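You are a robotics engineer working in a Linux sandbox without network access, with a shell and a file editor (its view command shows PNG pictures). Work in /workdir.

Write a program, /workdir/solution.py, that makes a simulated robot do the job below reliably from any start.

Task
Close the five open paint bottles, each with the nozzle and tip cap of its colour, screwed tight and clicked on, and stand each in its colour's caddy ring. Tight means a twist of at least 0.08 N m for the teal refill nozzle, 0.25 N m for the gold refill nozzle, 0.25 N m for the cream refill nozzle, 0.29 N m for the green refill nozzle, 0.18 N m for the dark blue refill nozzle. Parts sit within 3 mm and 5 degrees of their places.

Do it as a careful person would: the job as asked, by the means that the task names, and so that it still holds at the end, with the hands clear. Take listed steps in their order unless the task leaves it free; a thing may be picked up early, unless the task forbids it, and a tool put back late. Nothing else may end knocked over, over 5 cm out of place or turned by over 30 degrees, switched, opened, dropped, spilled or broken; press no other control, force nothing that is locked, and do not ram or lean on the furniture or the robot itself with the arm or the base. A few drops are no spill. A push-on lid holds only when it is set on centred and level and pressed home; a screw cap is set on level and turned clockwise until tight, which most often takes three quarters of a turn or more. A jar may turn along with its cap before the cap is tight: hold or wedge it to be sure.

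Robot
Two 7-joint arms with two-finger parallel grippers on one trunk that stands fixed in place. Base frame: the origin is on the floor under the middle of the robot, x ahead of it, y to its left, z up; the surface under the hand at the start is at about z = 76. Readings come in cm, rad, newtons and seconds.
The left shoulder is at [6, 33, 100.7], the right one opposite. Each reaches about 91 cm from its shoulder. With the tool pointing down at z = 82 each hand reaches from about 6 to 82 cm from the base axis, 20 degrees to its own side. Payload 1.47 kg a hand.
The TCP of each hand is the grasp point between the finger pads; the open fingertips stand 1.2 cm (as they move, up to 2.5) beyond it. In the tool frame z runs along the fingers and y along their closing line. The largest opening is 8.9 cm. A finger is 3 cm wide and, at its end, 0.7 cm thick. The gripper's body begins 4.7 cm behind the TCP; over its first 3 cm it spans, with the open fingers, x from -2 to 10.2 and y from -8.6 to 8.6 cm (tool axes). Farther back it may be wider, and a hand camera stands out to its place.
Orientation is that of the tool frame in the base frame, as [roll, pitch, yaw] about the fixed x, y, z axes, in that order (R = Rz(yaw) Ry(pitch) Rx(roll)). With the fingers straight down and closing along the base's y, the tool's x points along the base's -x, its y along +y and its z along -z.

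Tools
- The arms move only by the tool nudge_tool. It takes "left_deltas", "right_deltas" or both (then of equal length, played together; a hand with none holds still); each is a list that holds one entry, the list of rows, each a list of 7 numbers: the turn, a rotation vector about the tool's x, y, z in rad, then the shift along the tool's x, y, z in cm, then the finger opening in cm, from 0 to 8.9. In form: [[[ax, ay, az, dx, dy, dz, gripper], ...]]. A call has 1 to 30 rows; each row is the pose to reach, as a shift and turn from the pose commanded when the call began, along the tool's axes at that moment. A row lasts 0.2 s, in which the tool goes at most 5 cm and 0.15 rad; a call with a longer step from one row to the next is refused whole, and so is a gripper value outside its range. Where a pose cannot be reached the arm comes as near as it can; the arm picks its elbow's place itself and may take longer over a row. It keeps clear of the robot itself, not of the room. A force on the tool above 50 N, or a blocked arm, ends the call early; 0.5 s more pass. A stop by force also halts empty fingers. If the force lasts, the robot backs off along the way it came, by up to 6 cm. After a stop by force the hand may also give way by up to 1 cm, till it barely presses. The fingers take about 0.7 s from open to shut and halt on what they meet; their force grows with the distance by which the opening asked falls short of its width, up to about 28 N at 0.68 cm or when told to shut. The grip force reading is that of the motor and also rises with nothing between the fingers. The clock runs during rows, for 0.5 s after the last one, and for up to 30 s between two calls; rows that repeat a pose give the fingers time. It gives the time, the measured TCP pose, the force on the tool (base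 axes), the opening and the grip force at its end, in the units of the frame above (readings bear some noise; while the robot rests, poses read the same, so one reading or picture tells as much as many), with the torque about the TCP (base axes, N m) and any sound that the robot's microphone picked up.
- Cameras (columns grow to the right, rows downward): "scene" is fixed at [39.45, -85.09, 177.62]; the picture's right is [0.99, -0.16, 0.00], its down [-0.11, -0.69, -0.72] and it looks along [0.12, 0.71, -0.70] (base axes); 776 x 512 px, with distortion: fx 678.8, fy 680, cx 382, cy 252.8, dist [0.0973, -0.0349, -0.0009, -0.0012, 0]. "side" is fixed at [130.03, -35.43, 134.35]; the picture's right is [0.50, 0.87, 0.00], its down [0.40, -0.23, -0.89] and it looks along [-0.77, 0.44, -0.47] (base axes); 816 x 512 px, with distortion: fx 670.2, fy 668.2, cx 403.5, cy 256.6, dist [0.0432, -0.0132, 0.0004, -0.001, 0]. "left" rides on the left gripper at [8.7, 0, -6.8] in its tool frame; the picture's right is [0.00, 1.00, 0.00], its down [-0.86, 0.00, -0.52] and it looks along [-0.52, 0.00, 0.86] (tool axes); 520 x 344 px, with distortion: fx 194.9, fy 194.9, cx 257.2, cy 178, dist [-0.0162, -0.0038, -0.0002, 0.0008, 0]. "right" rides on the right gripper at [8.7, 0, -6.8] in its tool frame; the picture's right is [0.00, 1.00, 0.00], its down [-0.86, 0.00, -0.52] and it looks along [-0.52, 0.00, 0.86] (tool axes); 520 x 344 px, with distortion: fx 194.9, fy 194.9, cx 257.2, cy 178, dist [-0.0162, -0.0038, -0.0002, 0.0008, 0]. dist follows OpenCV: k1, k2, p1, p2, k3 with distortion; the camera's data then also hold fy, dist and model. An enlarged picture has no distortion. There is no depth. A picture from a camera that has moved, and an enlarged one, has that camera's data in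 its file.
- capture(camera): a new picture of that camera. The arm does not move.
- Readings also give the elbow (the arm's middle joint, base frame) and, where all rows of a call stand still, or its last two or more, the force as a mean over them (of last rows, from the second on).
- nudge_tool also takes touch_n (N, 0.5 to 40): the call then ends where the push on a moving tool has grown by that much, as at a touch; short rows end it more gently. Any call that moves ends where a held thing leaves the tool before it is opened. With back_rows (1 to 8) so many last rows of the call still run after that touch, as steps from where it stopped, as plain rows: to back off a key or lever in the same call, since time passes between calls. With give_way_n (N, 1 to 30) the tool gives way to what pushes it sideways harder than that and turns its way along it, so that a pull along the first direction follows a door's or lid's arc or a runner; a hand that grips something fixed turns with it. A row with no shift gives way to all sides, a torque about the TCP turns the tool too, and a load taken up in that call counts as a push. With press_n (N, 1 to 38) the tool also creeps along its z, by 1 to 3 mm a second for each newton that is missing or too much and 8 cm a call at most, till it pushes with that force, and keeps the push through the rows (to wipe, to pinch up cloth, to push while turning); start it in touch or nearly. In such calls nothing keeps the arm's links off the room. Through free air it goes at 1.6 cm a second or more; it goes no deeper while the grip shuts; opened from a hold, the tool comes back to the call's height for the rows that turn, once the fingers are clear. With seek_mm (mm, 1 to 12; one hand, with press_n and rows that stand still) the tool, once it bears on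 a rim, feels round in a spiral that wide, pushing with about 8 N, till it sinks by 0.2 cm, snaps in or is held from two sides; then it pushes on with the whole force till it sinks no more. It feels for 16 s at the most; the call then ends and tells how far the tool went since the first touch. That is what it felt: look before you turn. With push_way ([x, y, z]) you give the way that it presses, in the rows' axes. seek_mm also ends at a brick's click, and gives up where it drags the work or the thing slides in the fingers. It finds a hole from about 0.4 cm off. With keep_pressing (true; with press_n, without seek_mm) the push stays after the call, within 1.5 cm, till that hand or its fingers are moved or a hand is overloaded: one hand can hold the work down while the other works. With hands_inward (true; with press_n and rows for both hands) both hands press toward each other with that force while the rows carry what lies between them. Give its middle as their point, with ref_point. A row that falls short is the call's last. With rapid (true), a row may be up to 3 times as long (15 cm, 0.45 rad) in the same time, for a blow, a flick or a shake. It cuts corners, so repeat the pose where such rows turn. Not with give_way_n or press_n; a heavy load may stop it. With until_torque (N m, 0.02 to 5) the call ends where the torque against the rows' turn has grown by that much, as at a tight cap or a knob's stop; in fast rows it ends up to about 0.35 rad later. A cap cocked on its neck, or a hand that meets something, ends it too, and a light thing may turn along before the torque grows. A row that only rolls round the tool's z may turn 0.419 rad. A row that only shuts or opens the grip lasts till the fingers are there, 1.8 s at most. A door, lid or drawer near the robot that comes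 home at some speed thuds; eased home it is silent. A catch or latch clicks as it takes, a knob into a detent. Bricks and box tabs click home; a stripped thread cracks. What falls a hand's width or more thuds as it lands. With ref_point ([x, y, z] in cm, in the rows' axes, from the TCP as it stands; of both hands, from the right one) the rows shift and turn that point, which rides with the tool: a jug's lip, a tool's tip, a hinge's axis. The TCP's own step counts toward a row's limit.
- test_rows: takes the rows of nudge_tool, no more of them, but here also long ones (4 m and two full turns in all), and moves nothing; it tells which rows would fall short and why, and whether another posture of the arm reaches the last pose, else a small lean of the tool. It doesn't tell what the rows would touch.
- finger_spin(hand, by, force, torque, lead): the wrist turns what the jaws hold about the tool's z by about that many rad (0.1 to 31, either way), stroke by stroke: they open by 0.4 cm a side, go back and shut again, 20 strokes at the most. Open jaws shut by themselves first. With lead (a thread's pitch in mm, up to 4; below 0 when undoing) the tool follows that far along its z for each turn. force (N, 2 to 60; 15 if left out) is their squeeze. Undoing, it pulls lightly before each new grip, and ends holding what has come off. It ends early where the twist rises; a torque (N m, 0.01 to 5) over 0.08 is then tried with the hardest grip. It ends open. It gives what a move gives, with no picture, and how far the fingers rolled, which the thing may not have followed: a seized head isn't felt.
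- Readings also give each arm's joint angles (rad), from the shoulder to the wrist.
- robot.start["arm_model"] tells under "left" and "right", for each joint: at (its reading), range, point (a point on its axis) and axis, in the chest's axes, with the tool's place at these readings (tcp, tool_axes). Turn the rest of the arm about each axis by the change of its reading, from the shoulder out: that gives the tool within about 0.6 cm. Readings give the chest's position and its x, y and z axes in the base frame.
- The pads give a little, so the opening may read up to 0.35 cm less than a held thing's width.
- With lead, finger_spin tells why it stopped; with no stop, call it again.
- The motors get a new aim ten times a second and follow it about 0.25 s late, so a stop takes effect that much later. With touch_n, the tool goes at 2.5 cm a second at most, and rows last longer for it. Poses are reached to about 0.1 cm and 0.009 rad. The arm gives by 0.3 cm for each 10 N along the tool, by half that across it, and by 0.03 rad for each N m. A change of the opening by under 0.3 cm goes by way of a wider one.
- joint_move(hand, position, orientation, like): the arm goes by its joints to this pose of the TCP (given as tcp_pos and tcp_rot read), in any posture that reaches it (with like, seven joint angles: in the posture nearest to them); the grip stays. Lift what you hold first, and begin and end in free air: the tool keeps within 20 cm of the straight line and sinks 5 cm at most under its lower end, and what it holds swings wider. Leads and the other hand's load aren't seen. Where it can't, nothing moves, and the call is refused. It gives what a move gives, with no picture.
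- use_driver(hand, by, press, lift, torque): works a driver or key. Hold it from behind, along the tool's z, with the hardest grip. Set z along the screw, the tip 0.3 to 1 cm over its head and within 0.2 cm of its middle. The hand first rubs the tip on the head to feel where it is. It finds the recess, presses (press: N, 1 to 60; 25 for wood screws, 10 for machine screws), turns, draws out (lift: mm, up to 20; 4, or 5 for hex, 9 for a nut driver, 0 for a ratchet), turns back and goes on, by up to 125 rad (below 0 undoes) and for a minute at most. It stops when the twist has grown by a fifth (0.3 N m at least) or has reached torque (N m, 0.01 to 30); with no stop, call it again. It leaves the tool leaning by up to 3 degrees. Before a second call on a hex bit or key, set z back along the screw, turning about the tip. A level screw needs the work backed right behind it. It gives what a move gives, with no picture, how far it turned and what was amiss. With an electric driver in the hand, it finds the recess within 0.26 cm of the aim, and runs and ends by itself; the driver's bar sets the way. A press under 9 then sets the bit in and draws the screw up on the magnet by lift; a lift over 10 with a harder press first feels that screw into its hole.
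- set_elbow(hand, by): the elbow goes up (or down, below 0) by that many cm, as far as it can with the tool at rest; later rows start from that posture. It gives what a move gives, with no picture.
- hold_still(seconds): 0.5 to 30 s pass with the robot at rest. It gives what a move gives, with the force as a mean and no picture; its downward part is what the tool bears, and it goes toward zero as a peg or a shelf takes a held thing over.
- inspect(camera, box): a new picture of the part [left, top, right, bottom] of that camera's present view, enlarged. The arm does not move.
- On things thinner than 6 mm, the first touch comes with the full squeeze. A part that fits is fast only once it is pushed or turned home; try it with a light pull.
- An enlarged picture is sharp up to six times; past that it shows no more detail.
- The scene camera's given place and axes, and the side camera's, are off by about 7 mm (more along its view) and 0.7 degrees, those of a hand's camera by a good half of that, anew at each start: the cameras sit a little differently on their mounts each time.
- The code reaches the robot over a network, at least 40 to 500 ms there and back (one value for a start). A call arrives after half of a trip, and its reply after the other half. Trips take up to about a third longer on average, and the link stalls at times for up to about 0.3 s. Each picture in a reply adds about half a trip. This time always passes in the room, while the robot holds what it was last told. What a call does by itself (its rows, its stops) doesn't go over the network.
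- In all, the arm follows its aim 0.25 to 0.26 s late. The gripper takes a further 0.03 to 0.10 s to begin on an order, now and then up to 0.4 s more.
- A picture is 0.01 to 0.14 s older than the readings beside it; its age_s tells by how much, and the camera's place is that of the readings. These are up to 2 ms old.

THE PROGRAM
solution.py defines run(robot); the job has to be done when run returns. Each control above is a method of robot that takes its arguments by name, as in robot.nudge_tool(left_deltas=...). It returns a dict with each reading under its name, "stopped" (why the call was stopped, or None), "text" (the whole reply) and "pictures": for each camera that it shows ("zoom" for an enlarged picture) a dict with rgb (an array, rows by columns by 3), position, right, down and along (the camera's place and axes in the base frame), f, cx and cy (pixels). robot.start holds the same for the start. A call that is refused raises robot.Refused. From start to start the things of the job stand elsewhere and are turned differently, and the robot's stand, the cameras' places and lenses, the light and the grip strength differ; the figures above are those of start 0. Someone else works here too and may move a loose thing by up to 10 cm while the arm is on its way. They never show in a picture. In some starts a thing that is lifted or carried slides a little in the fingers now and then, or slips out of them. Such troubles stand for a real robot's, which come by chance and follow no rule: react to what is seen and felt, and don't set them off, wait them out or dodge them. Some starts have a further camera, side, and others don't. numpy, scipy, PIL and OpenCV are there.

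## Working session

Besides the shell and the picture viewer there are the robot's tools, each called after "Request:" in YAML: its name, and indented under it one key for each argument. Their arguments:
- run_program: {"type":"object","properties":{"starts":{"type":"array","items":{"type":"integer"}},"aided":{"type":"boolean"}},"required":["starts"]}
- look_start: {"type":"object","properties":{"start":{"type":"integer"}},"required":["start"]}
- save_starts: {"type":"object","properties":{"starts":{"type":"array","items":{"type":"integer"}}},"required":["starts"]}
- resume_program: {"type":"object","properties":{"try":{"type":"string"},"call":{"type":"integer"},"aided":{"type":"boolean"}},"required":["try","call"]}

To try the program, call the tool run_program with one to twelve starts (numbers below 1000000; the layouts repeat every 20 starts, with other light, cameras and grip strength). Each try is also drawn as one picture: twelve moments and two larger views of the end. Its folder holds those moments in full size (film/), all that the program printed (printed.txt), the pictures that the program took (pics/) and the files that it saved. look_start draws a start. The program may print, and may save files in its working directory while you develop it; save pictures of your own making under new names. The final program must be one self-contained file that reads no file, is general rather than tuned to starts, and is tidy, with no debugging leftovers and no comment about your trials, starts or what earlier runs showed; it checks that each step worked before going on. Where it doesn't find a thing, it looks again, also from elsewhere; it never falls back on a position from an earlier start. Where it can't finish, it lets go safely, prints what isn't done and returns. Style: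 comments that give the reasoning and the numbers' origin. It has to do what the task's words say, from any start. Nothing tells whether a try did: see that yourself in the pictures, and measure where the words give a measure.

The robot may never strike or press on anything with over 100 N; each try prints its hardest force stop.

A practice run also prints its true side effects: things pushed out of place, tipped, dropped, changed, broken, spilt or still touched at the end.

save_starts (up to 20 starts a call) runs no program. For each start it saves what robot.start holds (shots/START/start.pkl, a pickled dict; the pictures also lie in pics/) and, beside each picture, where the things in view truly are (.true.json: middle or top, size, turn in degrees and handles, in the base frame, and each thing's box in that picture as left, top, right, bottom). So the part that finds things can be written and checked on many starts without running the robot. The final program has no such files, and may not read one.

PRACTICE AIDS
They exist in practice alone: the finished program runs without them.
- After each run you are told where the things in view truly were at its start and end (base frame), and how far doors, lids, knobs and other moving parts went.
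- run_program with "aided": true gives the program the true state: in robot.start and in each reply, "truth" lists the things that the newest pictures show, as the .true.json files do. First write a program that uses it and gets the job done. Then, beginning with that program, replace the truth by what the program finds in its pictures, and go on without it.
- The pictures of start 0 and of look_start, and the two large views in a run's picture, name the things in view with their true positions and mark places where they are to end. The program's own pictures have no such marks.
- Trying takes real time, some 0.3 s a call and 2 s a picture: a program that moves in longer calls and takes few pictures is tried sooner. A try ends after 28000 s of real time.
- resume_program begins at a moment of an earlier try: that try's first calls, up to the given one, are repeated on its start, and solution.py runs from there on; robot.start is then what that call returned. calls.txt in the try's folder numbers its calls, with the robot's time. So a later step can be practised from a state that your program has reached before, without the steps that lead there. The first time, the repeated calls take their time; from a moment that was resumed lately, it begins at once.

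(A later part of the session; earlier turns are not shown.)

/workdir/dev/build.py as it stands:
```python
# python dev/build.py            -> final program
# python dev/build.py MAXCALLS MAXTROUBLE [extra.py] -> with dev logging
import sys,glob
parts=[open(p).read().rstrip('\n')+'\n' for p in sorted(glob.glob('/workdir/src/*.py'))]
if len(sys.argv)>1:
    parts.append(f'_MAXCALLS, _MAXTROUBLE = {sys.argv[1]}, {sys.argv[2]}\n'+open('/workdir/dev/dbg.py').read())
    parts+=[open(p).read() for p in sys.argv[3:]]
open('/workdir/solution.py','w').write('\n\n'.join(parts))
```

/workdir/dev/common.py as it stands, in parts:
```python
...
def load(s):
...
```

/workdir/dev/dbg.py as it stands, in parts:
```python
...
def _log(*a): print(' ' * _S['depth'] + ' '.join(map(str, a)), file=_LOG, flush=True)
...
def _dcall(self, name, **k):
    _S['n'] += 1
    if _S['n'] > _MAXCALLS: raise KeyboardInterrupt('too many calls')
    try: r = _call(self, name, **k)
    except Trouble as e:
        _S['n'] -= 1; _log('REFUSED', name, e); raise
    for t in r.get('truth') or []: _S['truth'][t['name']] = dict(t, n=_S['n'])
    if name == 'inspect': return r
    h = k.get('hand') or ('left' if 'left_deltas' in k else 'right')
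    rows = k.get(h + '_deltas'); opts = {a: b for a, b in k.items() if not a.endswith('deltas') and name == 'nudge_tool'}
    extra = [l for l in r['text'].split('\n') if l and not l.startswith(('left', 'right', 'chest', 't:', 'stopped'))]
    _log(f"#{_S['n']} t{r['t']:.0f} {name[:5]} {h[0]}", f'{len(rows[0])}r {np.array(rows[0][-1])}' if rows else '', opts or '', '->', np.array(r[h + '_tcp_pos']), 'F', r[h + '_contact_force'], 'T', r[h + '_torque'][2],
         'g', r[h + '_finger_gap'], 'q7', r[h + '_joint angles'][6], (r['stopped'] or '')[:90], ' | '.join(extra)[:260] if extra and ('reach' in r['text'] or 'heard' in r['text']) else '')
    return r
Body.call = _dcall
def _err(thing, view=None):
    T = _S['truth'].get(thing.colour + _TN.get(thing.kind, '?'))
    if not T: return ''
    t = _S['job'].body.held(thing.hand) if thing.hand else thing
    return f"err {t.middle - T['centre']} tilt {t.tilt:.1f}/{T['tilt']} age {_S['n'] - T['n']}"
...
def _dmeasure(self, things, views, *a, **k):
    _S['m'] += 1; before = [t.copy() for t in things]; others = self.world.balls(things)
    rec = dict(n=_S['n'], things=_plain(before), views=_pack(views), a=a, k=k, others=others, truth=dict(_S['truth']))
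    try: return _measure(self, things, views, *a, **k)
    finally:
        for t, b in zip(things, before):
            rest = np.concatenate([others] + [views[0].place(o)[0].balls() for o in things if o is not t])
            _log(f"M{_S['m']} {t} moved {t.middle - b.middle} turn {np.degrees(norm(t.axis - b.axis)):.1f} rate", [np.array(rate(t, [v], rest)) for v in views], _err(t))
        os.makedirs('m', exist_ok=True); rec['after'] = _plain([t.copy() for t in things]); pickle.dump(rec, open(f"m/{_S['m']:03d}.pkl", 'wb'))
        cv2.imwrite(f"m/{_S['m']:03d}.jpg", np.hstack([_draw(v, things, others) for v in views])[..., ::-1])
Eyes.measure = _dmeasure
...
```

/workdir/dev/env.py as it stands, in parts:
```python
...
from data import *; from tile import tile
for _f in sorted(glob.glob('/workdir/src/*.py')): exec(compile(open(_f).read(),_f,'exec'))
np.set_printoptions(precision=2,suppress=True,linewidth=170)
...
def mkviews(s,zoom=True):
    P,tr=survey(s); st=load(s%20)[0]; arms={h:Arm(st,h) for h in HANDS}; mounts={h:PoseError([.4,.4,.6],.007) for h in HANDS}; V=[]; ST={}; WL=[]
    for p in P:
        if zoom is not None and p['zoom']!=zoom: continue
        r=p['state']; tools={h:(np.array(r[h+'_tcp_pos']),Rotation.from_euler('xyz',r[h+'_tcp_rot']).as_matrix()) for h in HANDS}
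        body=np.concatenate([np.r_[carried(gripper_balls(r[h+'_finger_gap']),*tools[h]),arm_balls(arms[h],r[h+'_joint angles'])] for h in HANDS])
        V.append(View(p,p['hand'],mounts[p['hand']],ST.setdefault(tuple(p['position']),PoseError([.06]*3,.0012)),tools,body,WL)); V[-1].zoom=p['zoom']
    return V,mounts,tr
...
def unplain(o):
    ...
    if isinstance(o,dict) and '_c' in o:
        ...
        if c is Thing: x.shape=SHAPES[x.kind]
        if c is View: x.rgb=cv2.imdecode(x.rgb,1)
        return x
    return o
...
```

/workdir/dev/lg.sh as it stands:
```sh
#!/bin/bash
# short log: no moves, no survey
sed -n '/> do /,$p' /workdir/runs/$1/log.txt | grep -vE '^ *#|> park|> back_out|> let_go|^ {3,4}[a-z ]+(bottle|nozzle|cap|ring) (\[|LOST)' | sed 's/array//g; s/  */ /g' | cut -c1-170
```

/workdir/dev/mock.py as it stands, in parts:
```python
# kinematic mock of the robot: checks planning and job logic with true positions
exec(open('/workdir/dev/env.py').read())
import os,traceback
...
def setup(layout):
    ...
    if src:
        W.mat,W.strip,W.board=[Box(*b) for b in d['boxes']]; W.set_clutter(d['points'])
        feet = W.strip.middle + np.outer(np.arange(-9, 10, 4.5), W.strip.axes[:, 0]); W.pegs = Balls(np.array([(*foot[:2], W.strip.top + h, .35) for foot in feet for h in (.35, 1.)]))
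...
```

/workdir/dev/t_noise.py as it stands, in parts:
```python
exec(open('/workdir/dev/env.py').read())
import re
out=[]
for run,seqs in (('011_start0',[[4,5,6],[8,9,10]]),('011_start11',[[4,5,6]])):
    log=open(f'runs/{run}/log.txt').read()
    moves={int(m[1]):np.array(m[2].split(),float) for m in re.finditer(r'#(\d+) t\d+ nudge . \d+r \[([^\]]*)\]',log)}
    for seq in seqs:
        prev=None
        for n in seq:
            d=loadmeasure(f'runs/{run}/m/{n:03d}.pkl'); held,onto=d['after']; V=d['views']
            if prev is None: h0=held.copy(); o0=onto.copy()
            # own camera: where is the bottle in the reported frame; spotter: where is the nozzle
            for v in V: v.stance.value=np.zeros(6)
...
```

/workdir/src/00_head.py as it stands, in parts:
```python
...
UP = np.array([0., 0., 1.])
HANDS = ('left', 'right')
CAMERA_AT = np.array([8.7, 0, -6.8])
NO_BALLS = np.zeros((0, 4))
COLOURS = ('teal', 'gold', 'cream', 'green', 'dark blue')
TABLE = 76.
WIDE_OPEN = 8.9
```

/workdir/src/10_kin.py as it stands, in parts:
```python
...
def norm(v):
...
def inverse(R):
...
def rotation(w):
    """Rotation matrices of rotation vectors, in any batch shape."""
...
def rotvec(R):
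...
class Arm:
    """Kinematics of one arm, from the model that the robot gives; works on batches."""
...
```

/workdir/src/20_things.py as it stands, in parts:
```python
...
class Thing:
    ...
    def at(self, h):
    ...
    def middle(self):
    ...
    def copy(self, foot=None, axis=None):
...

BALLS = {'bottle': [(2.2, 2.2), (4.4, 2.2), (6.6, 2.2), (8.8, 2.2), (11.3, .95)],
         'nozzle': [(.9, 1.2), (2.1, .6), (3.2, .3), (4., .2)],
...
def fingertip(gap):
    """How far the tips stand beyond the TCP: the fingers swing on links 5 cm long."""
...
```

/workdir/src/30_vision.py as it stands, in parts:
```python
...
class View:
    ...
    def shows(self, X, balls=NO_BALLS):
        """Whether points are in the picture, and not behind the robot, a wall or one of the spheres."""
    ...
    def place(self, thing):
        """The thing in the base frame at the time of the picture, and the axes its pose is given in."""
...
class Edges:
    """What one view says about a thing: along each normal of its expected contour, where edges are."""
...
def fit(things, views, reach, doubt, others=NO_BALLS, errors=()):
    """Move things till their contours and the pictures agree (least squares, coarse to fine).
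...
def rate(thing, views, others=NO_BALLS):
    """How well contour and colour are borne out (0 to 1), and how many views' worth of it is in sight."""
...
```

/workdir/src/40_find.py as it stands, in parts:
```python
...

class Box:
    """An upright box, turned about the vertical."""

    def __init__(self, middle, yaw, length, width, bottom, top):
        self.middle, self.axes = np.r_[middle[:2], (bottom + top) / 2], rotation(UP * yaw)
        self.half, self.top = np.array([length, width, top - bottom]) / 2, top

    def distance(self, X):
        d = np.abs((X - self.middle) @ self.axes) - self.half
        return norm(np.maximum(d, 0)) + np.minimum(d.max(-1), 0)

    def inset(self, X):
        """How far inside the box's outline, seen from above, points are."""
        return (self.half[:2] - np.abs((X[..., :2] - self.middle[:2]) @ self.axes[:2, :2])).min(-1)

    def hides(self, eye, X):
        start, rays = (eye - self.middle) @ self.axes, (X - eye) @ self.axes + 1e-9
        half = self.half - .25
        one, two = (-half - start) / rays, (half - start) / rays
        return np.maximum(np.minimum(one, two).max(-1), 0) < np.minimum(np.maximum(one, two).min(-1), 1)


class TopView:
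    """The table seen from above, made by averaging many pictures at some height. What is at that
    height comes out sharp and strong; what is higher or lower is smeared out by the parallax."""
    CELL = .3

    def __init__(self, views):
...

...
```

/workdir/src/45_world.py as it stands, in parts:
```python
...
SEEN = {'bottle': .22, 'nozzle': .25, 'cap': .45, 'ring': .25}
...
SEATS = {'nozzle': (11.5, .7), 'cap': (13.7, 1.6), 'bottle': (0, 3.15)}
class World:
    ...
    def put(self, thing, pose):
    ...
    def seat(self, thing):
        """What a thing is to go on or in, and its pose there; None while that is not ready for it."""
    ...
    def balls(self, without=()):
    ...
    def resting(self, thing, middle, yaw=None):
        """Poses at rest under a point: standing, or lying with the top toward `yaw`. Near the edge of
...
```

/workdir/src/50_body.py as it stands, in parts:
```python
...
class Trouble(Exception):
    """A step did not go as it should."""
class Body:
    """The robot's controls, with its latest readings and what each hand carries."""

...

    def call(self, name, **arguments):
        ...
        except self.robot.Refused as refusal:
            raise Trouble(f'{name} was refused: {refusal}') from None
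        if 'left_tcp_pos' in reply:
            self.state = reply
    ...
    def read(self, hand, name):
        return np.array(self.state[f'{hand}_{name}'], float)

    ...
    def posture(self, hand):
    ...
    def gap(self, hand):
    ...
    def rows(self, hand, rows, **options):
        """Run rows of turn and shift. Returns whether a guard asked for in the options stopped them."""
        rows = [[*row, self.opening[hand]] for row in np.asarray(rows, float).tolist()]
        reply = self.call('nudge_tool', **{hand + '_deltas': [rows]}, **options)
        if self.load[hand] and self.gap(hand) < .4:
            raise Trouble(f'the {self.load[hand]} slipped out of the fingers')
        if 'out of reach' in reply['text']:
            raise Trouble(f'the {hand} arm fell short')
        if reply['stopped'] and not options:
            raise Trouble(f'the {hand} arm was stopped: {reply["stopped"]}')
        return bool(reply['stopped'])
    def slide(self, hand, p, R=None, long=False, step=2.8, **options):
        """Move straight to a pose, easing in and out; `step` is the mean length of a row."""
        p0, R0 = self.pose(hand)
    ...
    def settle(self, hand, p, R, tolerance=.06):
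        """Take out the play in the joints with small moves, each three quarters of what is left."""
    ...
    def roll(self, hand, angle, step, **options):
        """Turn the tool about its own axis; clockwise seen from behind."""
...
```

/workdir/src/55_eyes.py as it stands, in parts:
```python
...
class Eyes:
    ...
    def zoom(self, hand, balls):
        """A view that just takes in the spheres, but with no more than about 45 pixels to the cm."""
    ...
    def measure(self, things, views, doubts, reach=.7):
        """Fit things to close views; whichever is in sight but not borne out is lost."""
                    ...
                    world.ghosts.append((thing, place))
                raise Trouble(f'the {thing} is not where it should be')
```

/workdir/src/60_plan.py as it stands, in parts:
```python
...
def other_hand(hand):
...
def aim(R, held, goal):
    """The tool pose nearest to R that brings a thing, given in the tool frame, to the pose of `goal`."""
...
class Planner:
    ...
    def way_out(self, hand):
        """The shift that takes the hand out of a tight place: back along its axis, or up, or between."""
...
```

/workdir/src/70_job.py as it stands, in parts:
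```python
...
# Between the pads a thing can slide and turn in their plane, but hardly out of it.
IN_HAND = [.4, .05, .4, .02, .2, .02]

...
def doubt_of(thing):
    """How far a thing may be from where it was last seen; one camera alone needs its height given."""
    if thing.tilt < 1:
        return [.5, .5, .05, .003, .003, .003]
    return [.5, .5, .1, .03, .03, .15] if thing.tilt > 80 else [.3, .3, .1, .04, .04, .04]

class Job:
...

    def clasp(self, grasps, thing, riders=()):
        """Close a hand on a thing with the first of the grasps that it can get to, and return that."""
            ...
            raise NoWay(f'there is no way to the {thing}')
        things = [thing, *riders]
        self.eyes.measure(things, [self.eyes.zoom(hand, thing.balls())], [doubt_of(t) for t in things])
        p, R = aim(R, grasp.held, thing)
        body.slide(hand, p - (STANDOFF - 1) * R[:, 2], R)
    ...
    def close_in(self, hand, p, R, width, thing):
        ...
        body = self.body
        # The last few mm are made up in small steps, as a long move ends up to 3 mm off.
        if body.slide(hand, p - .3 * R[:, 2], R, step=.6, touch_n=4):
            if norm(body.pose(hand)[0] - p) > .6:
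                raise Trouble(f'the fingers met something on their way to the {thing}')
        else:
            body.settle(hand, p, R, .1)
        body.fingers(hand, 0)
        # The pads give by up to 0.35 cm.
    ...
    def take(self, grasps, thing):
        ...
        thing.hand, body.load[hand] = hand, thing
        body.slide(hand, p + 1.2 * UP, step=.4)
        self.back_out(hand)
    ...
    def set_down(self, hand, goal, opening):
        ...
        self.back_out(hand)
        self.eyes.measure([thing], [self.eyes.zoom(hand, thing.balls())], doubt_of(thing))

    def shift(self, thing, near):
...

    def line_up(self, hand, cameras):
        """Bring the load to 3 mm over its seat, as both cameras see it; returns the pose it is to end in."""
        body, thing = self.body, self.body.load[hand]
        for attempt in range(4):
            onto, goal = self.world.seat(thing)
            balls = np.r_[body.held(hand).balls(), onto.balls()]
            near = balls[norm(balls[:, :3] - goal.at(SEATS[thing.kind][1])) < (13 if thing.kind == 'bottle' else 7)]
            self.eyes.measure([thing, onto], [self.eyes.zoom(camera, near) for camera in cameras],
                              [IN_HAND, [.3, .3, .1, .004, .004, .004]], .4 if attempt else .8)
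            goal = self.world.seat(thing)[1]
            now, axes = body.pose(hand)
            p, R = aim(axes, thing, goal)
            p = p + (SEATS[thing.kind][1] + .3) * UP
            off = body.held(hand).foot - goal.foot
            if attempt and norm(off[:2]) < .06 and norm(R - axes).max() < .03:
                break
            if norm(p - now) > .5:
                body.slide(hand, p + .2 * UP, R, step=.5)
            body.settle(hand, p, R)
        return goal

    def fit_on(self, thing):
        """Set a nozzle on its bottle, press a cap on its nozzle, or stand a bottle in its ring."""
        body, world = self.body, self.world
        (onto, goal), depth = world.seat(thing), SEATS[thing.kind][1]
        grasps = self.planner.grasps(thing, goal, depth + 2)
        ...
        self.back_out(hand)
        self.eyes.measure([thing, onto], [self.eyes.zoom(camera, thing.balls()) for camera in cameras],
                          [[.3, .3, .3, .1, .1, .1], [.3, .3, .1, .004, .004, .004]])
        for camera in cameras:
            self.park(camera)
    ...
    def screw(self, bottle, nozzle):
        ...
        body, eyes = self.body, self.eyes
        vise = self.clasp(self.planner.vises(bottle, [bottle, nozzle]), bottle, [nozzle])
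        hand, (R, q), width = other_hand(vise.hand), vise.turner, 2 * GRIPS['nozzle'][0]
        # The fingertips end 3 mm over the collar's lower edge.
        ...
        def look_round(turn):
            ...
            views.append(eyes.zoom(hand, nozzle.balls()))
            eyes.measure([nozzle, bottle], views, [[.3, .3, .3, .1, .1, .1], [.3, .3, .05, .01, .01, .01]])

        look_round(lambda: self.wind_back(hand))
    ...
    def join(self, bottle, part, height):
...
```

```bash
cd /workdir; python - <<'EOF'
def sub(f,*pairs):
    p='/workdir/src/'+f; s=open(p).read()
    for a,b in zip(pairs[::2],pairs[1::2]):
        assert s.count(a)==1,(f,a,s.count(a)); s=s.replace(a,b)
    open(p,'w').write(s)
open('/workdir/dev/sub.py','w').write('''def sub(f,*pairs):
    p='/workdir/src/'+f; s=open(p).read()
    for a,b in zip(pairs[::2],pairs[1::2]):
        assert s.count(a)==1,(f,a,s.count(a)); s=s.replace(a,b)
    open(p,'w').write(s)
def between(f,start,end,new):
    p='/workdir/src/'+f; s=open(p).read(); assert s.count(start)==1,(start,s.count(start)); i=s.index(start); j=s.index(end,i+1) if end else len(s)
    open(p,'w').write(s[:i]+new+s[j:])
''')
exec(open('/workdir/dev/sub.py').read())
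sub('00_head.py',"CAMERA_AT = np.array([8.7, 0, -6.8])\n","""CAMERA_AT = np.array([8.7, 0, -6.8])
CAMERA_AXES = np.array([[0, 1, 0], [-.8558, 0, -.5173], [-.5173, 0, .8558]]).T
""")
# boxes move to the things, with general axes
s=open('src/40_find.py').read(); i=s.index('class Box:'); j=s.index('class TopView'); open('src/40_find.py','w').write(s[:i]+s[j:])
sub('20_things.py',"BALLS = {'bottle'",'''class Box:
    """A box. Where it only has to hide things, it counts as smaller by `doubt` all round."""

    def __init__(self, middle, axes, size, doubt):
        self.middle, self.axes, self.half, self.doubt = middle, axes, np.array(size) / 2, doubt
        self.top = middle[2] + self.half[2]

    def distance(self, X):
        d = np.abs((X - self.middle) @ self.axes) - self.half
        return norm(np.maximum(d, 0)) + np.minimum(d.max(-1), 0)

    def inset(self, X):
        """How far inside the box's outline, seen from above, points are."""
        return (self.half[:2] - np.abs((X[..., :2] - self.middle[:2]) @ self.axes[:2, :2])).min(-1)

    def hides(self, eye, X):
        start, rays = (eye - self.middle) @ self.axes, (X - eye) @ self.axes + 1e-9
        half = self.half - self.doubt
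        one, two = (-half - start) / rays, (half - start) / rays
        return np.maximum(np.minimum(one, two).max(-1), 0) < np.minimum(np.maximum(one, two).min(-1), 1)


def upright_box(middle, yaw, length, width, bottom, top):
    return Box(np.r_[middle[:2], (bottom + top) / 2], rotation(UP * yaw), (length, width, top - bottom), .25)


BALLS = {'bottle\'''',"def carried(balls",'''def pad_boxes(p, R, gap):
    return [Box(p + R @ [0, side * (gap / 2 + .35), fingertip(gap) - 2], R, (3.2, .7, 4), 0) for side in (-1, 1)]


def carried(balls''')
import re
for f in ('40_find.py','45_world.py','60_plan.py'):
    s=open('src/'+f).read(); s=re.sub(r'\bBox\(', 'upright_box(', s); open('src/'+f,'w').write(s)
sub('60_plan.py',"TRUNK = [upright_box([0, 0], 0, 12, 14, 0, 200), upright_box([6, 33], 0, 13, 13, 0, 106), upright_box([6, -33], 0, 13, 13, 0, 106)]",
"TRUNK = [upright_box([0, 0], 0, 12, 14, 0, 200)] + [upright_box([6, y], 0, 13, 13, 0, 106) for y in (33, -33)]",
"""        for wall in self.world.walls:
            unseen |=""","""        for wall in self.world.walls + self.body.pads(other_hand(hand)):
            unseen |=""")

between('50_body.py','class Body:','    def posture(self',r'''class Body:
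    """The robot's controls, with its latest readings and what each hand carries."""

    def __init__(self, robot):
        self.robot, self.state = robot, robot.start
        self.arms = {hand: Arm(robot.start, hand) for hand in HANDS}
        self.opening, self.load = dict.fromkeys(HANDS, WIDE_OPEN), dict.fromkeys(HANDS)
        self.corrections = dict.fromkeys(HANDS, (np.zeros(3), np.eye(3)))
        # Rows count from the commanded pose. The joints move in steps of 0.1 degrees, which scatters
        # the tool by 0.5 mm round that pose, so it is reckoned along and not just read.
        self.commanded = {hand: self.pose(hand) for hand in HANDS}

    def call(self, name, **arguments):
        try:
            reply = getattr(self.robot, name)(**arguments)
        except self.robot.Refused as refusal:
            raise Trouble(f'{name} was refused: {refusal}') from None
        if 'left_tcp_pos' in reply:
            self.state = reply
        return reply

    def read(self, hand, name):
        return np.array(self.state[f'{hand}_{name}'], float)

    def pose(self, hand):
        shift, turn = self.corrections[hand]
        return self.read(hand, 'tcp_pos') + shift, turn @ Rotation.from_euler('xyz', self.read(hand, 'tcp_rot')).as_matrix()

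    def correct(self, hand, p, R):
        """Take note of where the tool truly is. Its readings err by up to 2 mm, but smoothly."""
        now, axes = self.pose(hand)
        for poses in (self.corrections, self.commanded):
            poses[hand] = poses[hand][0] + p - now, rotation(rotvec(R @ axes.T @ poses[hand][1]))

''')
sub('50_body.py',"    def held(self",'''    def pads(self, hand):
        return pad_boxes(*self.pose(hand), self.gap(hand))

    def held(self''')
between('50_body.py','    def rows(self','    def roll(self',r'''    def rows(self, hand, rows, **options):
        """Run rows of turn and shift. Returns whether a guard asked for in the options stopped them."""
        rows, (p, R), gap = np.asarray(rows, float), self.commanded[hand], self.gap(hand)
        reply = self.call('nudge_tool', **{hand + '_deltas': [[[*row, self.opening[hand]] for row in rows.tolist()]]}, **options)
        p, R, (now, axes) = p + R @ rows[-1, 3:], R @ rotation(rows[-1, :3]), self.pose(hand)
        short = 'out of reach' in reply['text']
        gain = 1 if reply['stopped'] or short or 'press_n' in options else .25
        self.commanded[hand] = p + gain * (now - p), rotation(gain * rotvec(axes @ R.T)) @ R
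        if self.load[hand] and self.gap(hand) < gap - .4:
            raise Trouble(f'the {self.load[hand]} slipped in the fingers')
        if short:
            raise Trouble(f'the {hand} arm fell short')
        if reply['stopped'] and not options:
            raise Trouble(f'the {hand} arm was stopped: {reply["stopped"]}')
        return bool(reply['stopped'])

    def slide(self, hand, p, R=None, long=False, step=2.8, **options):
        """Move straight to a pose, easing in and out; `step` is the mean length of a row."""
        p0, R0 = self.commanded[hand]
        R, axis = R0 if R is None else R, self.load[hand].axis if self.load[hand] else UP
        _, turning = between(p0, R0, p, R, np.linspace(0, 1, 9), axis, long)
        # Easing peaks at 1.5 times the mean speed, which must stay within 5 cm and 0.15 rad a row.
        count = max(norm(p - p0) / step, norm(rotvec(inverse(turning[:-1]) @ turning[1:])).sum() / .09) + 1
        pieces = int(count / 30) + 1
        s = np.linspace(0, 1, int(count / pieces) + 2)[1:]
        for piece in range(pieces):
            P, turning = between(p0, R0, p, R, (piece + s * s * (3 - 2 * s)) / pieces, axis, long)
            now, axes = self.commanded[hand]
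            if self.rows(hand, np.c_[rotvec(axes.T @ turning), (P - now) @ axes], **options):
                return True
        return False

    def shift(self, hand, by, **options):
        return self.slide(hand, self.commanded[hand][0] + by, **options)

''')
sub('50_body.py',"""        if reply['stopped'] or norm(self.pose(hand)[0] - p) > 2:
""","""        self.corrections[hand], self.commanded[hand] = (np.zeros(3), np.eye(3)), (p, R)
        if reply['stopped'] or norm(self.pose(hand)[0] - p) > .5:
            self.commanded[hand] = self.pose(hand)
""")
sub('55_eyes.py',"""        self.axes = {hand: body.pose(hand)[1].T @ np.array([lens[k] for k in ('right', 'down', 'along')]).T
                     for hand, lens in self.lenses.items()}
""","","@ self.axes[hand]","@ CAMERA_AXES",
"""        # The reported pose errs""","""        R = np.array([picture[k] for k in ('right', 'down', 'along')]).T @ CAMERA_AXES.T
        self.body.correct(hand, picture['position'] - R @ CAMERA_AT, R)
        # The reported pose errs""",
"""                    self.world.walls + self.world.floors)
""","""                    [pad for h in HANDS for pad in self.body.pads(h)], self.world.walls + self.world.floors)
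""")
sub('30_vision.py',"tools, body, walls):","tools, body, pads, walls):",
"self.hand, self.mount, self.stance, self.tools, self.walls = hand, mount, stance, tools, walls","self.hand, self.mount, self.stance, self.tools = hand, mount, stance, tools\n        self.pads, self.walls = pads, walls",
"for wall in self.walls:","for wall in self.pads + self.walls:")
between('55_eyes.py','    def measure(self',None,r'''    def measure(self, things, views, doubts):
        """Fit things to close views, in the frame of the first view's arm; whichever is in sight but not
        borne out is lost. A held thing is felt to be there, however poorly it shows."""
        world, others, fits = self.world, self.world.balls(things), []
        for view in views:
            view.stance.doubt = np.repeat((.03, .001) if view.hand == views[0].hand else (.2, .002), 3)
        # A wide search may lock on to the wrong edges, so it must do clearly better than a narrow one.
        for reach, slack, handicap in ((.35, 1, 0), (1., 3, .08)):
            poses = [thing.copy() if thing.hand else world.anchored(thing) for thing in things]
            for view in views:
                view.stance.value = np.zeros(6)
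            for reach in (reach, .25):
                fit(poses, views, reach, np.multiply(doubts, [slack, slack, 1, slack, slack, slack]), others,
                    [view.stance for view in views])
            ratings = [rate(pose, views, others, [other for other in poses if other is not pose]) for pose in poses]
            fits.append((sum(score for score, _ in ratings) - handicap, poses, ratings))
        _, poses, ratings = max(fits, key=lambda fit: fit[0])
        for thing, pose, (score, share) in zip(things, poses, ratings):
            if not thing.hand and share > .3 and score < .45 * SEEN[thing.kind]:
                world.lost.add(thing)
                world.ghosts.append((thing, thing.middle))
                raise Trouble(f'the {thing} is not where it should be')
            thing.foot, thing.axis = pose.foot, pose.axis
''')
sub('30_vision.py',"def rate(thing, views, others=NO_BALLS):","def rate(thing, views, fixed=NO_BALLS, beside=()):",
"""    for view in views:
        edges = Edges(thing, view, 0, others)""","""    for view in views:
        others = np.concatenate([fixed] + [view.place(other)[0].balls() for other in beside])
        edges = Edges(thing, view, 0, others)""")
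sub('45_world.py',"    def room(self",'''    def anchored(self, thing):
        """A copy of a thing; if that stands on a floor, then exactly so. Measurements start from this,
        or their errors would add up."""
        for pose in self.resting(thing, thing.middle):
            if thing.tilt < 2 and abs(pose.foot[2] - thing.foot[2]) < .35:
                return pose
        return thing.copy()

    def room(self''')
EOF
grep -n "settle\|body.pose(hand)\[0\] +\|\.4 if attempt" src/70_job.py
```

```text
95:            body.settle(hand, p, R, .1)
116:        if self.body.slide(hand, self.body.pose(hand)[0] + self.planner.way_out(hand), step=.8, touch_n=8):
176:                              [IN_HAND, [.3, .3, .1, .004, .004, .004]], .4 if attempt else .8)
186:            body.settle(hand, p, R)
210:            body.slide(hand, body.pose(hand)[0] + (depth + .8 - height) * UP, step=.4)
236:            body.slide(hand, body.pose(hand)[0] + .15 * UP)
290:        body.slide(hand, body.pose(hand)[0] + hover)
```

```bash
cd /workdir; python - <<'EOF'
exec(open('/workdir/dev/sub.py').read())
sub('55_eyes.py',"""            for reach in (reach, .25):
                fit(poses, views, reach, np.multiply(doubts, [slack, slack, 1, slack, slack, slack]), others,
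                    [view.stance for view in views])
""","""            fit(poses, views, reach, np.multiply(doubts, [slack, slack, 1, slack, slack, slack]), others,
                [view.stance for view in views])
""")
sub('70_job.py',"IN_HAND = [.4, .05, .4, .02, .2, .02]","IN_HAND = [.25, .15, .25, .01, .07, .01]\n# A part that sits on a bottle may be too high, or cocked.\nON_TOP = [.3, .3, .3, .07, .07, .07]",
"""        return [.5, .5, .05, .003, .003, .003]
    return [.5, .5, .1, .03, .03, .15] if thing.tilt > 80 else [.3, .3, .1, .04, .04, .04]""",
"""        return [.3, .3, .08, .001, .001, .001]
    return [.3, .3, .1, .02, .02, .1] if thing.tilt > 80 else [.3, .3, .1, .03, .03, .03]""",
"def clasp(self, grasps, thing, riders=()):","def clasp(self, grasps, thing):",
"""        things = [thing, *riders]
        self.eyes.measure(things, [self.eyes.zoom(hand, thing.balls())], [doubt_of(t) for t in things])
""","""        self.eyes.measure([thing], [self.eyes.zoom(hand, thing.balls())], doubt_of(thing))
""",
"""        # The last few mm are made up in small steps, as a long move ends up to 3 mm off.
        if body.slide(hand, p - .3 * R[:, 2], R, step=.6, touch_n=4):
            if norm(body.pose(hand)[0] - p) > .6:
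                raise Trouble(f'the fingers met something on their way to the {thing}')
        else:
            body.settle(hand, p, R, .1)
""","""        if body.slide(hand, p, R, step=.6, touch_n=4) and norm(body.pose(hand)[0] - p) > .6:
            raise Trouble(f'the fingers met something on their way to the {thing}')
""",
"body.slide(hand, p + 1.2 * UP, step=.4)","body.shift(hand, 1.2 * UP, step=.4)",
"self.body.slide(hand, self.body.pose(hand)[0] + self.planner.way_out(hand), step=.8, touch_n=8)","self.body.shift(hand, self.planner.way_out(hand), step=.8, touch_n=8)",
"body.slide(hand, body.pose(hand)[0] + (depth + .8 - height) * UP, step=.4)","body.shift(hand, (depth + 2 - height) * UP, step=.4)",
"body.slide(hand, body.pose(hand)[0] + .15 * UP)","body.shift(hand, .15 * UP)",
"body.slide(hand, body.pose(hand)[0] + hover)","body.shift(hand, hover)",
"""        self.eyes.measure([thing, onto], [self.eyes.zoom(camera, thing.balls()) for camera in cameras],
                          [[.3, .3, .3, .1, .1, .1], [.3, .3, .1, .004, .004, .004]])
""","""        self.eyes.measure([thing], [self.eyes.zoom(camera, thing.balls()) for camera in cameras], ON_TOP)
""",
"bottle, [nozzle])\n","bottle)\n",
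"""            eyes.measure([nozzle, bottle], views, [[.3, .3, .3, .1, .1, .1], [.3, .3, .05, .01, .01, .01]])
""","""            eyes.measure([nozzle], views, ON_TOP)
            if norm((nozzle.foot - bottle.foot)[:2]) < 1:
                self.world.put(bottle, self.world.anchored(bottle.copy(np.r_[nozzle.foot[:2], bottle.foot[2]])))
""",
"        (onto, goal), depth = world.seat(thing), SEATS[thing.kind][1]","        goal, depth = world.seat(thing)[1], SEATS[thing.kind][1]")
between('70_job.py','    def line_up(self','    def fit_on(',r'''    def line_up(self, hand, cameras):
        """Bring the load to 4 mm over its seat's rim, as both cameras see it; returns the pose it is to end in."""
        body, thing, views = self.body, self.body.load[hand], []
        depth = SEATS[thing.kind][1]
        for attempt in range(4):
            onto, goal = self.world.seat(thing)
            balls = np.r_[body.held(hand).balls(), onto.balls()]
            near = balls[norm(balls[:, :3] - goal.at(depth)) < (13 if thing.kind == 'bottle' else 7)]
            views = [self.eyes.zoom(camera, near) for camera in cameras] + views[:len(cameras)]
            self.eyes.measure([thing, onto], views, [IN_HAND, doubt_of(onto)])
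            goal = self.world.seat(thing)[1]
            p, R = aim(body.commanded[hand][1], thing, goal)
            off = norm((p - body.commanded[hand][0])[:2])
            body.slide(hand, p + (depth + .4) * UP, R, step=.5)
            if attempt and off < .15:
                break
        return goal

''')
s=open('dev/dbg.py').read()
s=s.replace("""            rest = np.concatenate([others] + [views[0].place(o)[0].balls() for o in things if o is not t])
""","").replace("rate(t, [v], rest)","rate(t, [v], others, [o for o in things if o is not t])").replace("[np.array(rate(t, [v], others, [o for o in things if o is not t])) for v in views]","' '.join('%.2f/%.1f' % rate(t, [v], others, [o for o in things if o is not t]) for v in views)")
s=s.replace("""    h = k.get('hand')""","""    _S['last'] = r
    h = k.get('hand')""")
s=s.replace("def _err(","""_rows = Body.rows
def _drows(self, hand, rows, **o):
    p, R = self.commanded[hand]; rows = np.asarray(rows, float); r = _rows(self, hand, rows, **o)
    e = self.pose(hand)[0] - p - R @ rows[-1, 3:]
    if norm(e) > .22: _log('  #   off commanded', e)
    return r
Body.rows = _drows
def _err(""")
s=s.replace("for v in views])[..., ::-1])","for v in views[:2]])[..., ::-1])")
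open('dev/dbg.py','w').write(s)
s=open('dev/env.py').read().replace("tools,body,WL","tools,body,[],WL").replace("        if c is View: x.rgb=cv2.imdecode(x.rgb,1)","        if c is View: x.rgb=cv2.imdecode(x.rgb,1); x.pads=getattr(x,'pads',[])\n        if c is Box: x.doubt=getattr(x,'doubt',.25)"); open('dev/env.py','w').write(s)
s=open('dev/mock.py').read().replace("[Box(*b)","[upright_box(*b)"); open('dev/mock.py','w').write(s)
EOF
export OMP_NUM_THREADS=1 OPENBLAS_NUM_THREADS=1; timeout 300 python dev/mock.py 10 2>&1 | tail -12; python dev/build.py 330 1
```

```text
  grN:r c1.6 lean0 dip0 h2.7 #0 @[ 57. -17.]  grBv:r c1.4 lean-68 dip68 h8.4 #0 @[46.  4.]  grC:r c1.5 lean0 dip0 h2.7 #0 @[ 48. -15.]  grB:r c0.8 lean-30 dip30 h8.4 #0 @[46.  4.]
  daN:l c1.8 lean0 dip0 h2.7 #0 @[48. -4.]  daBv:r c1.6 lean-68 dip68 h8.4 #0 @[44. 26.]dark blue: the dark blue cap cannot be moved.
dark blue: the dark blue cap cannot be moved.
  teN:l c1.9 lean0 dip0 h2.7 #0 @[53. -8.]  teBv:r c3.0 lean-68 dip68 h8.4 #0 @[58. 32.]  teC:l c3.2 lean30 dip30 h3.2 #0 @[ 42. -32.]  teB:l c0.9 lean-30 dip30 h8.4 #0 @[58. 32.]
  goN:r c3.8 lean60 dip60 h2.9 #0 @[ 68. -43.]  goBv:r c3.0 lean-68 dip68 h8.4 #0 @[72. 23.]  goC:r c3.3 lean60 dip60 h2.8 #0 @[ 59. -40.]  goB:l c1.7 lean15 dip15 h14.2 #0 @[72. 23.]
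gold: there is no way to carry the gold bottle on.
  goB:l c1.7 lean15 dip15 h14.2 #0 @[69. 17.]
  crB:l c0.7 lean-15 dip15 h8.2 #0 @[71. 31.]  crN:r c1.7 lean0 dip0 h2.7 #0 @[ 71. -37.]  crBv:r c1.4 lean-68 dip68 h8.4 #0 @[52. 10.]  crC:r c1.8 lean0 dip0 h2.7 #0 @[ 44. -30.]  crB:r c1.3 lean0 dip0 h13.8 #0 @[52. 10.]
dark blue: the dark blue cap cannot be moved.
dark blue: the dark blue cap cannot be moved.
dark blue: the dark blue cap cannot be moved.
layout 10 done [True, True, True, True, False] calls 449 sim t 1053 loaded swings 1 cpu 123
```

```bash
cd /workdir; python dev/build.py 420 1
```

```text
(no output)
```

Request:
run_program:
  starts: [0,11,9]
  aided: true

```text
start 0: the program ran to its end; ended at 922 s after 420 calls; force stops 0; side effects: refill navy tip is still touched; picture: runs/013_start0/film.png
truly, at the start (base frame, cm): bottle caddy middle [69.4, 15.6, 79.0], turned 105.0 degrees; teal refill bottle middle [56.0, 22.1, 82.9], turned -92.0 degrees; gold refill bottle middle [64.5, 53.0, 82.9], turned -89.0 degrees; cream refill bottle middle [72.3, 37.0, 82.9], turned 41.0 degrees; green refill bottle middle [44.6, 27.9, 82.9], turned 81.0 degrees; dark blue refill bottle middle [43.5, 38.3, 82.9], turned -29.0 degrees; teal refill nozzle middle [42.0, 0.9, 78.9], turned -135.0 degrees; teal tip cap middle [46.2, -27.2, 77.1], turned 78.0 degrees; gold refill nozzle middle [65.9, -17.1, 78.9], turned -105.0 degrees; gold tip cap middle [53.9, -13.6, 77.9], turned 42.0 degrees; cream refill nozzle middle [72.1, -13.1, 78.9], turned -113.0 degrees; cream tip cap middle [42.8, -24.3, 77.1], turned 93.0 degrees; green refill nozzle middle [56.1, -18.0, 78.9], turned -137.0 degrees; green tip cap middle [48.1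, 21.7, 77.9], turned -177.0 degrees; dark blue refill nozzle middle [58.7, 13.7, 78.9], turned 145.0 degrees; dark blue tip cap middle [47.0, 1.2, 78.7], turned -12.0 degrees
truly, at the end (base frame, cm): bottle caddy middle [69.4, 15.6, 79.0], turned 105.0 degrees; teal refill bottle middle [72.5, 4.1, 84.1], turned -163.0 degrees; gold refill bottle middle [64.5, 53.0, 82.9], turned -89.0 degrees; cream refill bottle middle [72.3, 37.0, 82.9], turned 41.0 degrees; green refill bottle middle [67.8, 21.4, 84.1], turned 175.0 degrees; dark blue refill bottle middle [43.8, 38.4, 82.9], turned -29.0 degrees; teal refill nozzle middle [72.5, 4.1, 91.2], turned -12.0 degrees; teal tip cap middle [72.5, 4.1, 92.8], turned -39.0 degrees; gold refill nozzle middle [65.9, -17.1, 78.9], turned -105.0 degrees; gold tip cap middle [53.9, -13.6, 77.9], turned 42.0 degrees; cream refill nozzle middle [72.1, -13.1, 78.9], turned -113.0 degrees; cream tip cap middle [42.8, -24.3, 77.1], turned 93.0 degrees; green refill nozzle middle [67.8, 21.4, 91.2], turned -93.0 degrees; green tip cap middle [67.8, 21.4, 92.8], turned -71.0 degrees; dark blue refill nozzle middle [43.8, 38.4, 90.0], turned 15.0 degrees; dark blue tip cap middle [47.0, 1.2, 78.7], turned -12.0 degrees
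ABORT too many calls
calls 422 real 1203 cpu 83

start 11: the program ran to its end; ended at 797 s after 415 calls; force stops 0; side effects: none; picture: runs/013_start11/film.png
truly, at the start (base frame, cm): bottle caddy middle [70.1, -2.6, 79.0], turned 86.0 degrees; teal refill bottle middle [44.4, 3.3, 82.9], turned 4.0 degrees; gold refill bottle middle [64.2, 36.6, 82.9], turned -48.0 degrees; cream refill bottle middle [73.8, 17.0, 82.9], turned 93.0 degrees; green refill bottle middle [62.9, 25.1, 82.9], turned 98.0 degrees; dark blue refill bottle middle [53.5, 6.2, 82.9], turned -84.0 degrees; teal refill nozzle middle [61.3, -5.6, 78.9], turned -74.0 degrees; teal tip cap middle [61.9, -11.0, 77.9], turned -10.0 degrees; gold refill nozzle middle [65.4, -37.7, 78.9], turned -4.0 degrees; gold tip cap middle [47.8, -39.7, 77.1], turned -35.0 degrees; cream refill nozzle middle [64.1, -31.3, 78.9], turned 89.0 degrees; cream tip cap middle [41.7, -38.9, 77.1], turned 67.0 degrees; green refill nozzle middle [61.0, -48.1, 78.1], turned 134.0 degrees; green tip cap middle [56.8, 12.0, 77.9], turned 120.0 degrees; dark blue refill nozzle middle [60.3, -42.9, 78.1], turned 164.0 degrees; dark blue tip cap middle [42.1, -4.2, 77.9], turned 123.0 degrees
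truly, at the end (base frame, cm): bottle caddy middle [70.1, -2.6, 79.0], turned 86.0 degrees; teal refill bottle middle [69.3, -14.5, 84.1], turned -9.0 degrees; gold refill bottle middle [64.2, 36.6, 82.9], turned -48.0 degrees; cream refill bottle middle [73.8, 17.0, 82.9], turned 93.0 degrees; green refill bottle middle [62.9, 25.1, 82.9], turned 98.0 degrees; dark blue refill bottle middle [71.0, 9.4, 84.1], turned -33.0 degrees; teal refill nozzle middle [69.3, -14.5, 91.2], turned 93.0 degrees; teal tip cap middle [69.3, -14.5, 92.8], turned -13.0 degrees; gold refill nozzle middle [65.4, -37.7, 78.9], turned -4.0 degrees; gold tip cap middle [47.8, -39.7, 77.1], turned -35.0 degrees; cream refill nozzle middle [64.1, -31.3, 78.9], turned 89.0 degrees; cream tip cap middle [41.7, -38.9, 77.1], turned 67.0 degrees; green refill nozzle middle [47.3, -2.1, 77.7], turned -19.0 degrees; green tip cap middle [56.8, 12.0, 77.9], turned 120.0 degrees; dark blue refill nozzle middle [71.0, 9.4, 91.2], turned 126.0 degrees; dark blue tip cap middle [71.0, 9.4, 92.8], turned -180.0 degrees
teal: the teal bottle does not sit right.
green: the green nozzle slipped in the fingers.
ABORT too much trouble
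calls 415 real 1117 cpu 141

start 9: the program ran to its end; ended at 509 s after 297 calls; force stops 0; side effects: none; picture: runs/013_start9/film.png
truly, at the start (base frame, cm): bottle caddy middle [73.0, 5.0, 79.0], turned -90.0 degrees; teal refill bottle middle [51.8, 21.2, 82.9], turned 45.0 degrees; gold refill bottle middle [67.6, 40.3, 82.9], turned -140.0 degrees; cream refill bottle middle [75.5, 25.6, 82.9], turned 40.0 degrees; green refill bottle middle [57.2, 42.4, 82.9], turned 88.0 degrees; dark blue refill bottle middle [61.9, 5.5, 82.9], turned 53.0 degrees; teal refill nozzle middle [44.9, -4.6, 78.1], turned -29.0 degrees; teal tip cap middle [56.8, -6.3, 77.9], turned 76.0 degrees; gold refill nozzle middle [76.0, -14.6, 78.9], turned -162.0 degrees; gold tip cap middle [45.8, 5.6, 77.1], turned -104.0 degrees; cream refill nozzle middle [73.4, -19.7, 78.9], turned 127.0 degrees; cream tip cap middle [51.1, -13.4, 77.9], turned -21.0 degrees; green refill nozzle middle [62.9, -26.0, 78.9], turned 91.0 degrees; green tip cap middle [68.5, -26.6, 77.9], turned 85.0 degrees; dark blue refill nozzle middle [61.5, -17.4, 78.9], turned -5.0 degrees; dark blue tip cap middle [51.5, -35.6, 77.1], turned -41.0 degrees
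truly, at the end (base frame, cm): bottle caddy middle [73.0, 5.0, 79.0], turned -90.0 degrees; teal refill bottle middle [51.8, 21.2, 82.9], turned 45.0 degrees; gold refill bottle middle [67.6, 40.3, 82.9], turned -140.0 degrees; cream refill bottle middle [75.5, 25.6, 82.9], turned 40.0 degrees; green refill bottle middle [57.2, 42.4, 82.9], turned 88.0 degrees; dark blue refill bottle middle [61.6, 5.2, 82.9], turned 51.0 degrees; teal refill nozzle middle [44.9, -4.6, 78.1], turned -29.0 degrees; teal tip cap middle [56.8, -6.3, 77.9], turned 76.0 degrees; gold refill nozzle middle [76.0, -14.6, 78.9], turned -162.0 degrees; gold tip cap middle [45.8, 5.6, 77.1], turned -104.0 degrees; cream refill nozzle middle [73.4, -19.7, 78.9], turned 127.0 degrees; cream tip cap middle [51.1, -13.4, 77.9], turned -21.0 degrees; green refill nozzle middle [62.9, -26.0, 78.9], turned 91.0 degrees; green tip cap middle [68.5, -26.6, 77.9], turned 85.0 degrees; dark blue refill nozzle middle [61.6, 5.2, 90.0], turned 133.0 degrees; dark blue tip cap middle [61.6, 5.2, 91.6], turned -97.0 degrees
dark blue: the cap did not click on.
dark blue: joint_move was refused: it found no way there; nothing moved.
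ABORT too much trouble
calls 296 real 787 cpu 131
```

```bash
cd /workdir; dev/lg.sh 013_start0 | cut -c1-150 | grep -v "^ grasp\|> clasp\|> take\|> carry\|> watch" | head -70; grep -c "off commanded" runs/013_start*/log.txt
```

```text
> do teal (200)
 > fit_on teal nozzle (201)
 M1 teal nozzle moved [ 0.14 0.15 -0.04] turn 0.0 rate 0.70/1.0 err [0.02 0.16 0.01] tilt 0.0/0 age 0
 M2 teal nozzle moved [-0.05 0.07 -0.27] turn 1.1 rate 0.74/0.8 err [0.03 0.14 0.09] tilt 1.1/1 age 0
 > line_up left (265)
 M3 teal nozzle moved [ 0.08 -0.01 -0.05] turn 0.5 rate 0.74/0.8 0.63/0.6 err [-0.05 0.19 0.12] tilt 0.6/1 age 0
 M3 teal bottle moved [ 0.07 0.04 -0.05] turn 0.0 rate 0.34/0.9 0.75/0.7 err [ 0.05 0.19 -0.02] tilt 0.0/0 age 0
 M4 teal nozzle moved [ 0.02 -0. -0.02] turn 0.1 rate 0.71/0.8 0.50/0.6 0.73/0.8 0.63/0.6 err [0.01 0.14 0.13] tilt 0.2/1 age 0
 M4 teal bottle moved [-0. 0.02 0.01] turn 0.0 rate 0.23/0.7 0.74/0.6 0.34/0.9 0.75/0.7 err [ 0.04 0.21 -0. ] tilt 0.0/0 age 0
 M5 teal nozzle moved [-0.01 -0.08 0.06] turn 0.6 rate 0.68/1.0 0.79/1.0 err [0.03 0.13 0.08] tilt 0.6/0 age 0
 > screw teal bottle teal nozzle (309)
 M6 teal bottle moved [-0.07 -0.24 -0.04] turn 0.0 rate 0.53/0.9 err [-0.02 -0.03 -0.04] tilt 0.0/0 age 0
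 M7 teal nozzle moved [-0.13 -0. 0.19] turn 0.6 rate 0.61/1.0 0.72/1.0 err [-0.1 0.13 0.17] tilt 0.1/0 age 0
 > tighten left 0.08 0.0 (421)
 M8 teal nozzle moved [-0.03 -0. 0.19] turn 0.2 rate 0.70/1.0 0.68/1.0 err [-0.13 0.13 0.19] tilt 0.1/0 age 0
 > fit_on teal cap (473)
 M9 teal cap moved [0.1 0.02 0.01] turn 0.0 rate 0.71/1.0 err [ 0.02 -0.08 -0. ] tilt 0.0/0 age 0
 M10 teal cap moved [-0.06 0.04 0.07] turn 0.1 rate 0.79/0.7 err [ 0.03 -0.06 -0.16] tilt 0.2/0 age 0
 > line_up right (517)
 M11 teal cap moved [ 0.15 0.04 -0.13] turn 3.1 rate 0.39/0.8 0.94/0.4 err [ 0.03 -0.1 0.03] tilt 3.2/0 age 0
 M11 teal bottle moved [ 0.11 -0.28 -0. ] turn 0.0 rate 0.59/0.3 0.66/0.8 err [-0.02 -0.15 -0.03] tilt 0.0/0 age 0
 M12 teal cap moved [ 0.01 -0.01 -0.04] turn 1.5 rate 0.59/0.9 0.93/0.4 0.25/0.9 0.95/0.4 err [ 0. -0.08 0.07] tilt 1.4/3 age 0
 M12 teal bottle moved [-0.01 -0. 0.02] turn 0.0 rate 0.69/0.3 0.62/0.8 0.58/0.3 0.63/0.8 err [-0.03 -0.15 -0. ] tilt 0.0/0 age 0
 > press right (531)
 M13 teal cap moved [-0.08 0.12 0.04] turn 7.7 rate 0.30/1.0 0.50/1.0 err [-0.11 -0.03 0.06] tilt 7.7/0 age 0
 > fit_on teal bottle (556)
 M14 teal bottle moved [-0.09 0.29 0.11] turn 0.0 rate 0.78/1.0 err [-0.12 0.14 0.11] tilt 0.0/0 age 0
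 M15 teal bottle moved [-0.04 -0. -0. ] turn 1.0 rate 0.33/0.5 err [-0.12 0.06 0.15] tilt 0.9/1 age 0
 > line_up left (603)
 M16 teal bottle moved [-0.07 0. 0.09] turn 0.9 rate 0.36/0.5 0.74/0.5 err [-0.07 0.14 0.07] tilt 0.9/1 age 0
 M16 teal ring moved [-0.11 0.08 -0.01] turn 0.0 rate 0.64/0.9 0.55/1.0 
 M17 teal bottle moved [ 0. 0. -0.] turn 0.1 rate 0.58/0.5 0.52/0.7 0.36/0.5 0.73/0.5 err [-0.04 0.13 0.07] tilt 0.3/0 age 0
 M17 teal ring moved [-0.01 -0.01 0.02] turn 0.0 rate 0.63/0.8 0.39/0.9 0.63/0.9 0.55/1.0 
 M18 teal bottle moved [-0.11 0.11 0.08] turn 0.1 rate 0.61/1.0 0.11/0.9 err [-0.16 0.11 0.1 ] tilt 0.1/0 age 0
> do green (639)
 > fit_on green nozzle (639)
 M19 green nozzle moved [-0.1 -0.01 -0.04] turn 0.0 rate 0.68/1.0 err [-0.11 -0.04 0. ] tilt 0.0/0 age 0
 M20 green nozzle moved [-0.04 0.06 -0.14] turn 0.6 rate 0.41/0.9 err [-0.15 0.03 0.04] tilt 0.6/1 age 0
 > line_up right (672)
 M21 green nozzle moved [ 0.06 0. -0.05] turn 0.3 rate 0.39/0.9 0.59/0.4 err [-0.09 -0.13 0.03] tilt 0.4/1 age 0
 M21 green bottle moved [ 0.05 -0.28 -0.08] turn 0.0 rate 0.37/0.5 0.72/0.7 err [-0.07 -0.12 -0.04] tilt 0.0/0 age 0
 M22 green nozzle moved [ 0.01 0. -0.02] turn 0.2 rate 0.42/0.9 0.59/0.4 0.40/0.9 0.57/0.4 err [-0.07 -0.2 0.14] tilt 0.2/0 age 0
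 M22 green bottle moved [ 0.03 -0.03 0. ] turn 0.0 rate 0.47/0.4 0.64/0.6 0.39/0.5 0.73/0.7 err [-0.04 -0.15 -0.03] tilt 0.0/0 age 0
 M23 green nozzle moved [0.19 0.12 0.11] turn 0.8 rate 0.59/1.0 0.86/1.0 err [-0.05 -0.13 0.1 ] tilt 0.8/0 age 0
 > screw green bottle green nozzle (709)
 M24 green bottle moved [0.13 0.26 0.02] turn 0.0 rate 0.52/1.0 err [-0.11 0.01 -0.02] tilt 0.0/0 age 0
 M25 green nozzle moved [-0.17 0.41 0.2 ] turn 0.3 rate 0.65/1.0 0.66/1.0 err [-0.13 0.08 0.2 ] tilt 0.6/1 age 0
 > tighten left 0.29 -0.01 (770)
 M26 green nozzle moved [0.05 0.03 0.25] turn 0.2 rate 0.75/1.0 0.58/1.0 err [-0.07 0.1 0.25] tilt 0.4/0 age 0
 > fit_on green cap (816)
 M27 green cap moved [-0.11 0.08 -0. ] turn 0.0 rate 0.94/1.0 err [-0.17 0.19 0.01] tilt 0.0/0 age 0
 M28 green cap moved [-0.12 0.03 -0.21] turn 0.5 rate 0.38/0.4 err [-0.27 0.22 0.01] tilt 0.6/0 age 0
 > line_up left (857)
 M29 green cap moved [ 0.05 -0.01 -0.05] turn 0.3 rate 0.84/0.4 0.77/0.5 err [-0.25 0.14 0.06] tilt 0.2/1 age 0
 M29 green bottle moved [-0.09 -0.03 0.02] turn 0.0 rate 0.63/0.9 0.70/0.8 err [-0.26 0.16 -0. ] tilt 0.0/0 age 0
 M30 green cap moved [ 0.02 0. -0.02] turn 0.4 rate 0.84/0.4 0.85/0.5 0.81/0.4 0.76/0.5 err [-0.22 0.18 0.06] tilt 0.6/1 age 0
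 M30 green bottle moved [0.02 0. 0.02] turn 0.0 rate 0.60/0.9 0.70/0.7 0.63/0.9 0.70/0.8 err [-0.24 0.16 0.02] tilt 0.0/0 age 0
 > press left (873)
 M31 green cap moved [ 0.03 -0.03 0.01] turn 0.3 rate 0.52/1.0 0.02/1.0 err [-0.2 0.14 0.06] tilt 0.3/0 age 0
 > fit_on green bottle (893)
 M32 green bottle moved [ 0.15 -0.09 0.11] turn 0.0 rate 0.82/1.0 err [-0.09 0.07 0.13] tilt 0.0/0 age 0
 M33 green bottle moved [-0.3 0.07 0.34] turn 3.7 rate 0.39/0.5 err [-0.44 -0. 0.01] tilt 3.7/0 age 0
 > line_up left (948)
 M34 green bottle moved [ 0.28 0.01 -0.14] turn 3.9 rate 0.31/0.4 0.67/0.5 err [-0.02 0.01 0.02] tilt 3.8/4 age 0
 M34 green ring moved [-0.03 -0.1 -0.11] turn 0.0 rate 0.38/0.8 0.42/0.9 
 M35 green bottle moved [-0.01 -0.04 -0.02] turn 0.5 rate 0.45/0.5 0.62/0.8 0.35/0.4 0.70/0.5 err [0.01 0.01 0.02] tilt 0.7/1 age 0
 M35 green ring moved [0.01 0.03 0.02] turn 0.0 rate 0.36/0.8 0.41/0.8 0.38/0.8 0.43/0.9 
 M36 green bottle moved [-0.08 0.01 0.2 ] turn 0.2 rate 0.63/1.0 0.69/0.9 err [-0.02 0.03 0.15] tilt 0.2/0 age 0
> do dark blue (1003)
 > fit_on dark blue nozzle (1003)
runs/013_start0/log.txt:42
runs/013_start11/log.txt:15
runs/013_start9/log.txt:18
```

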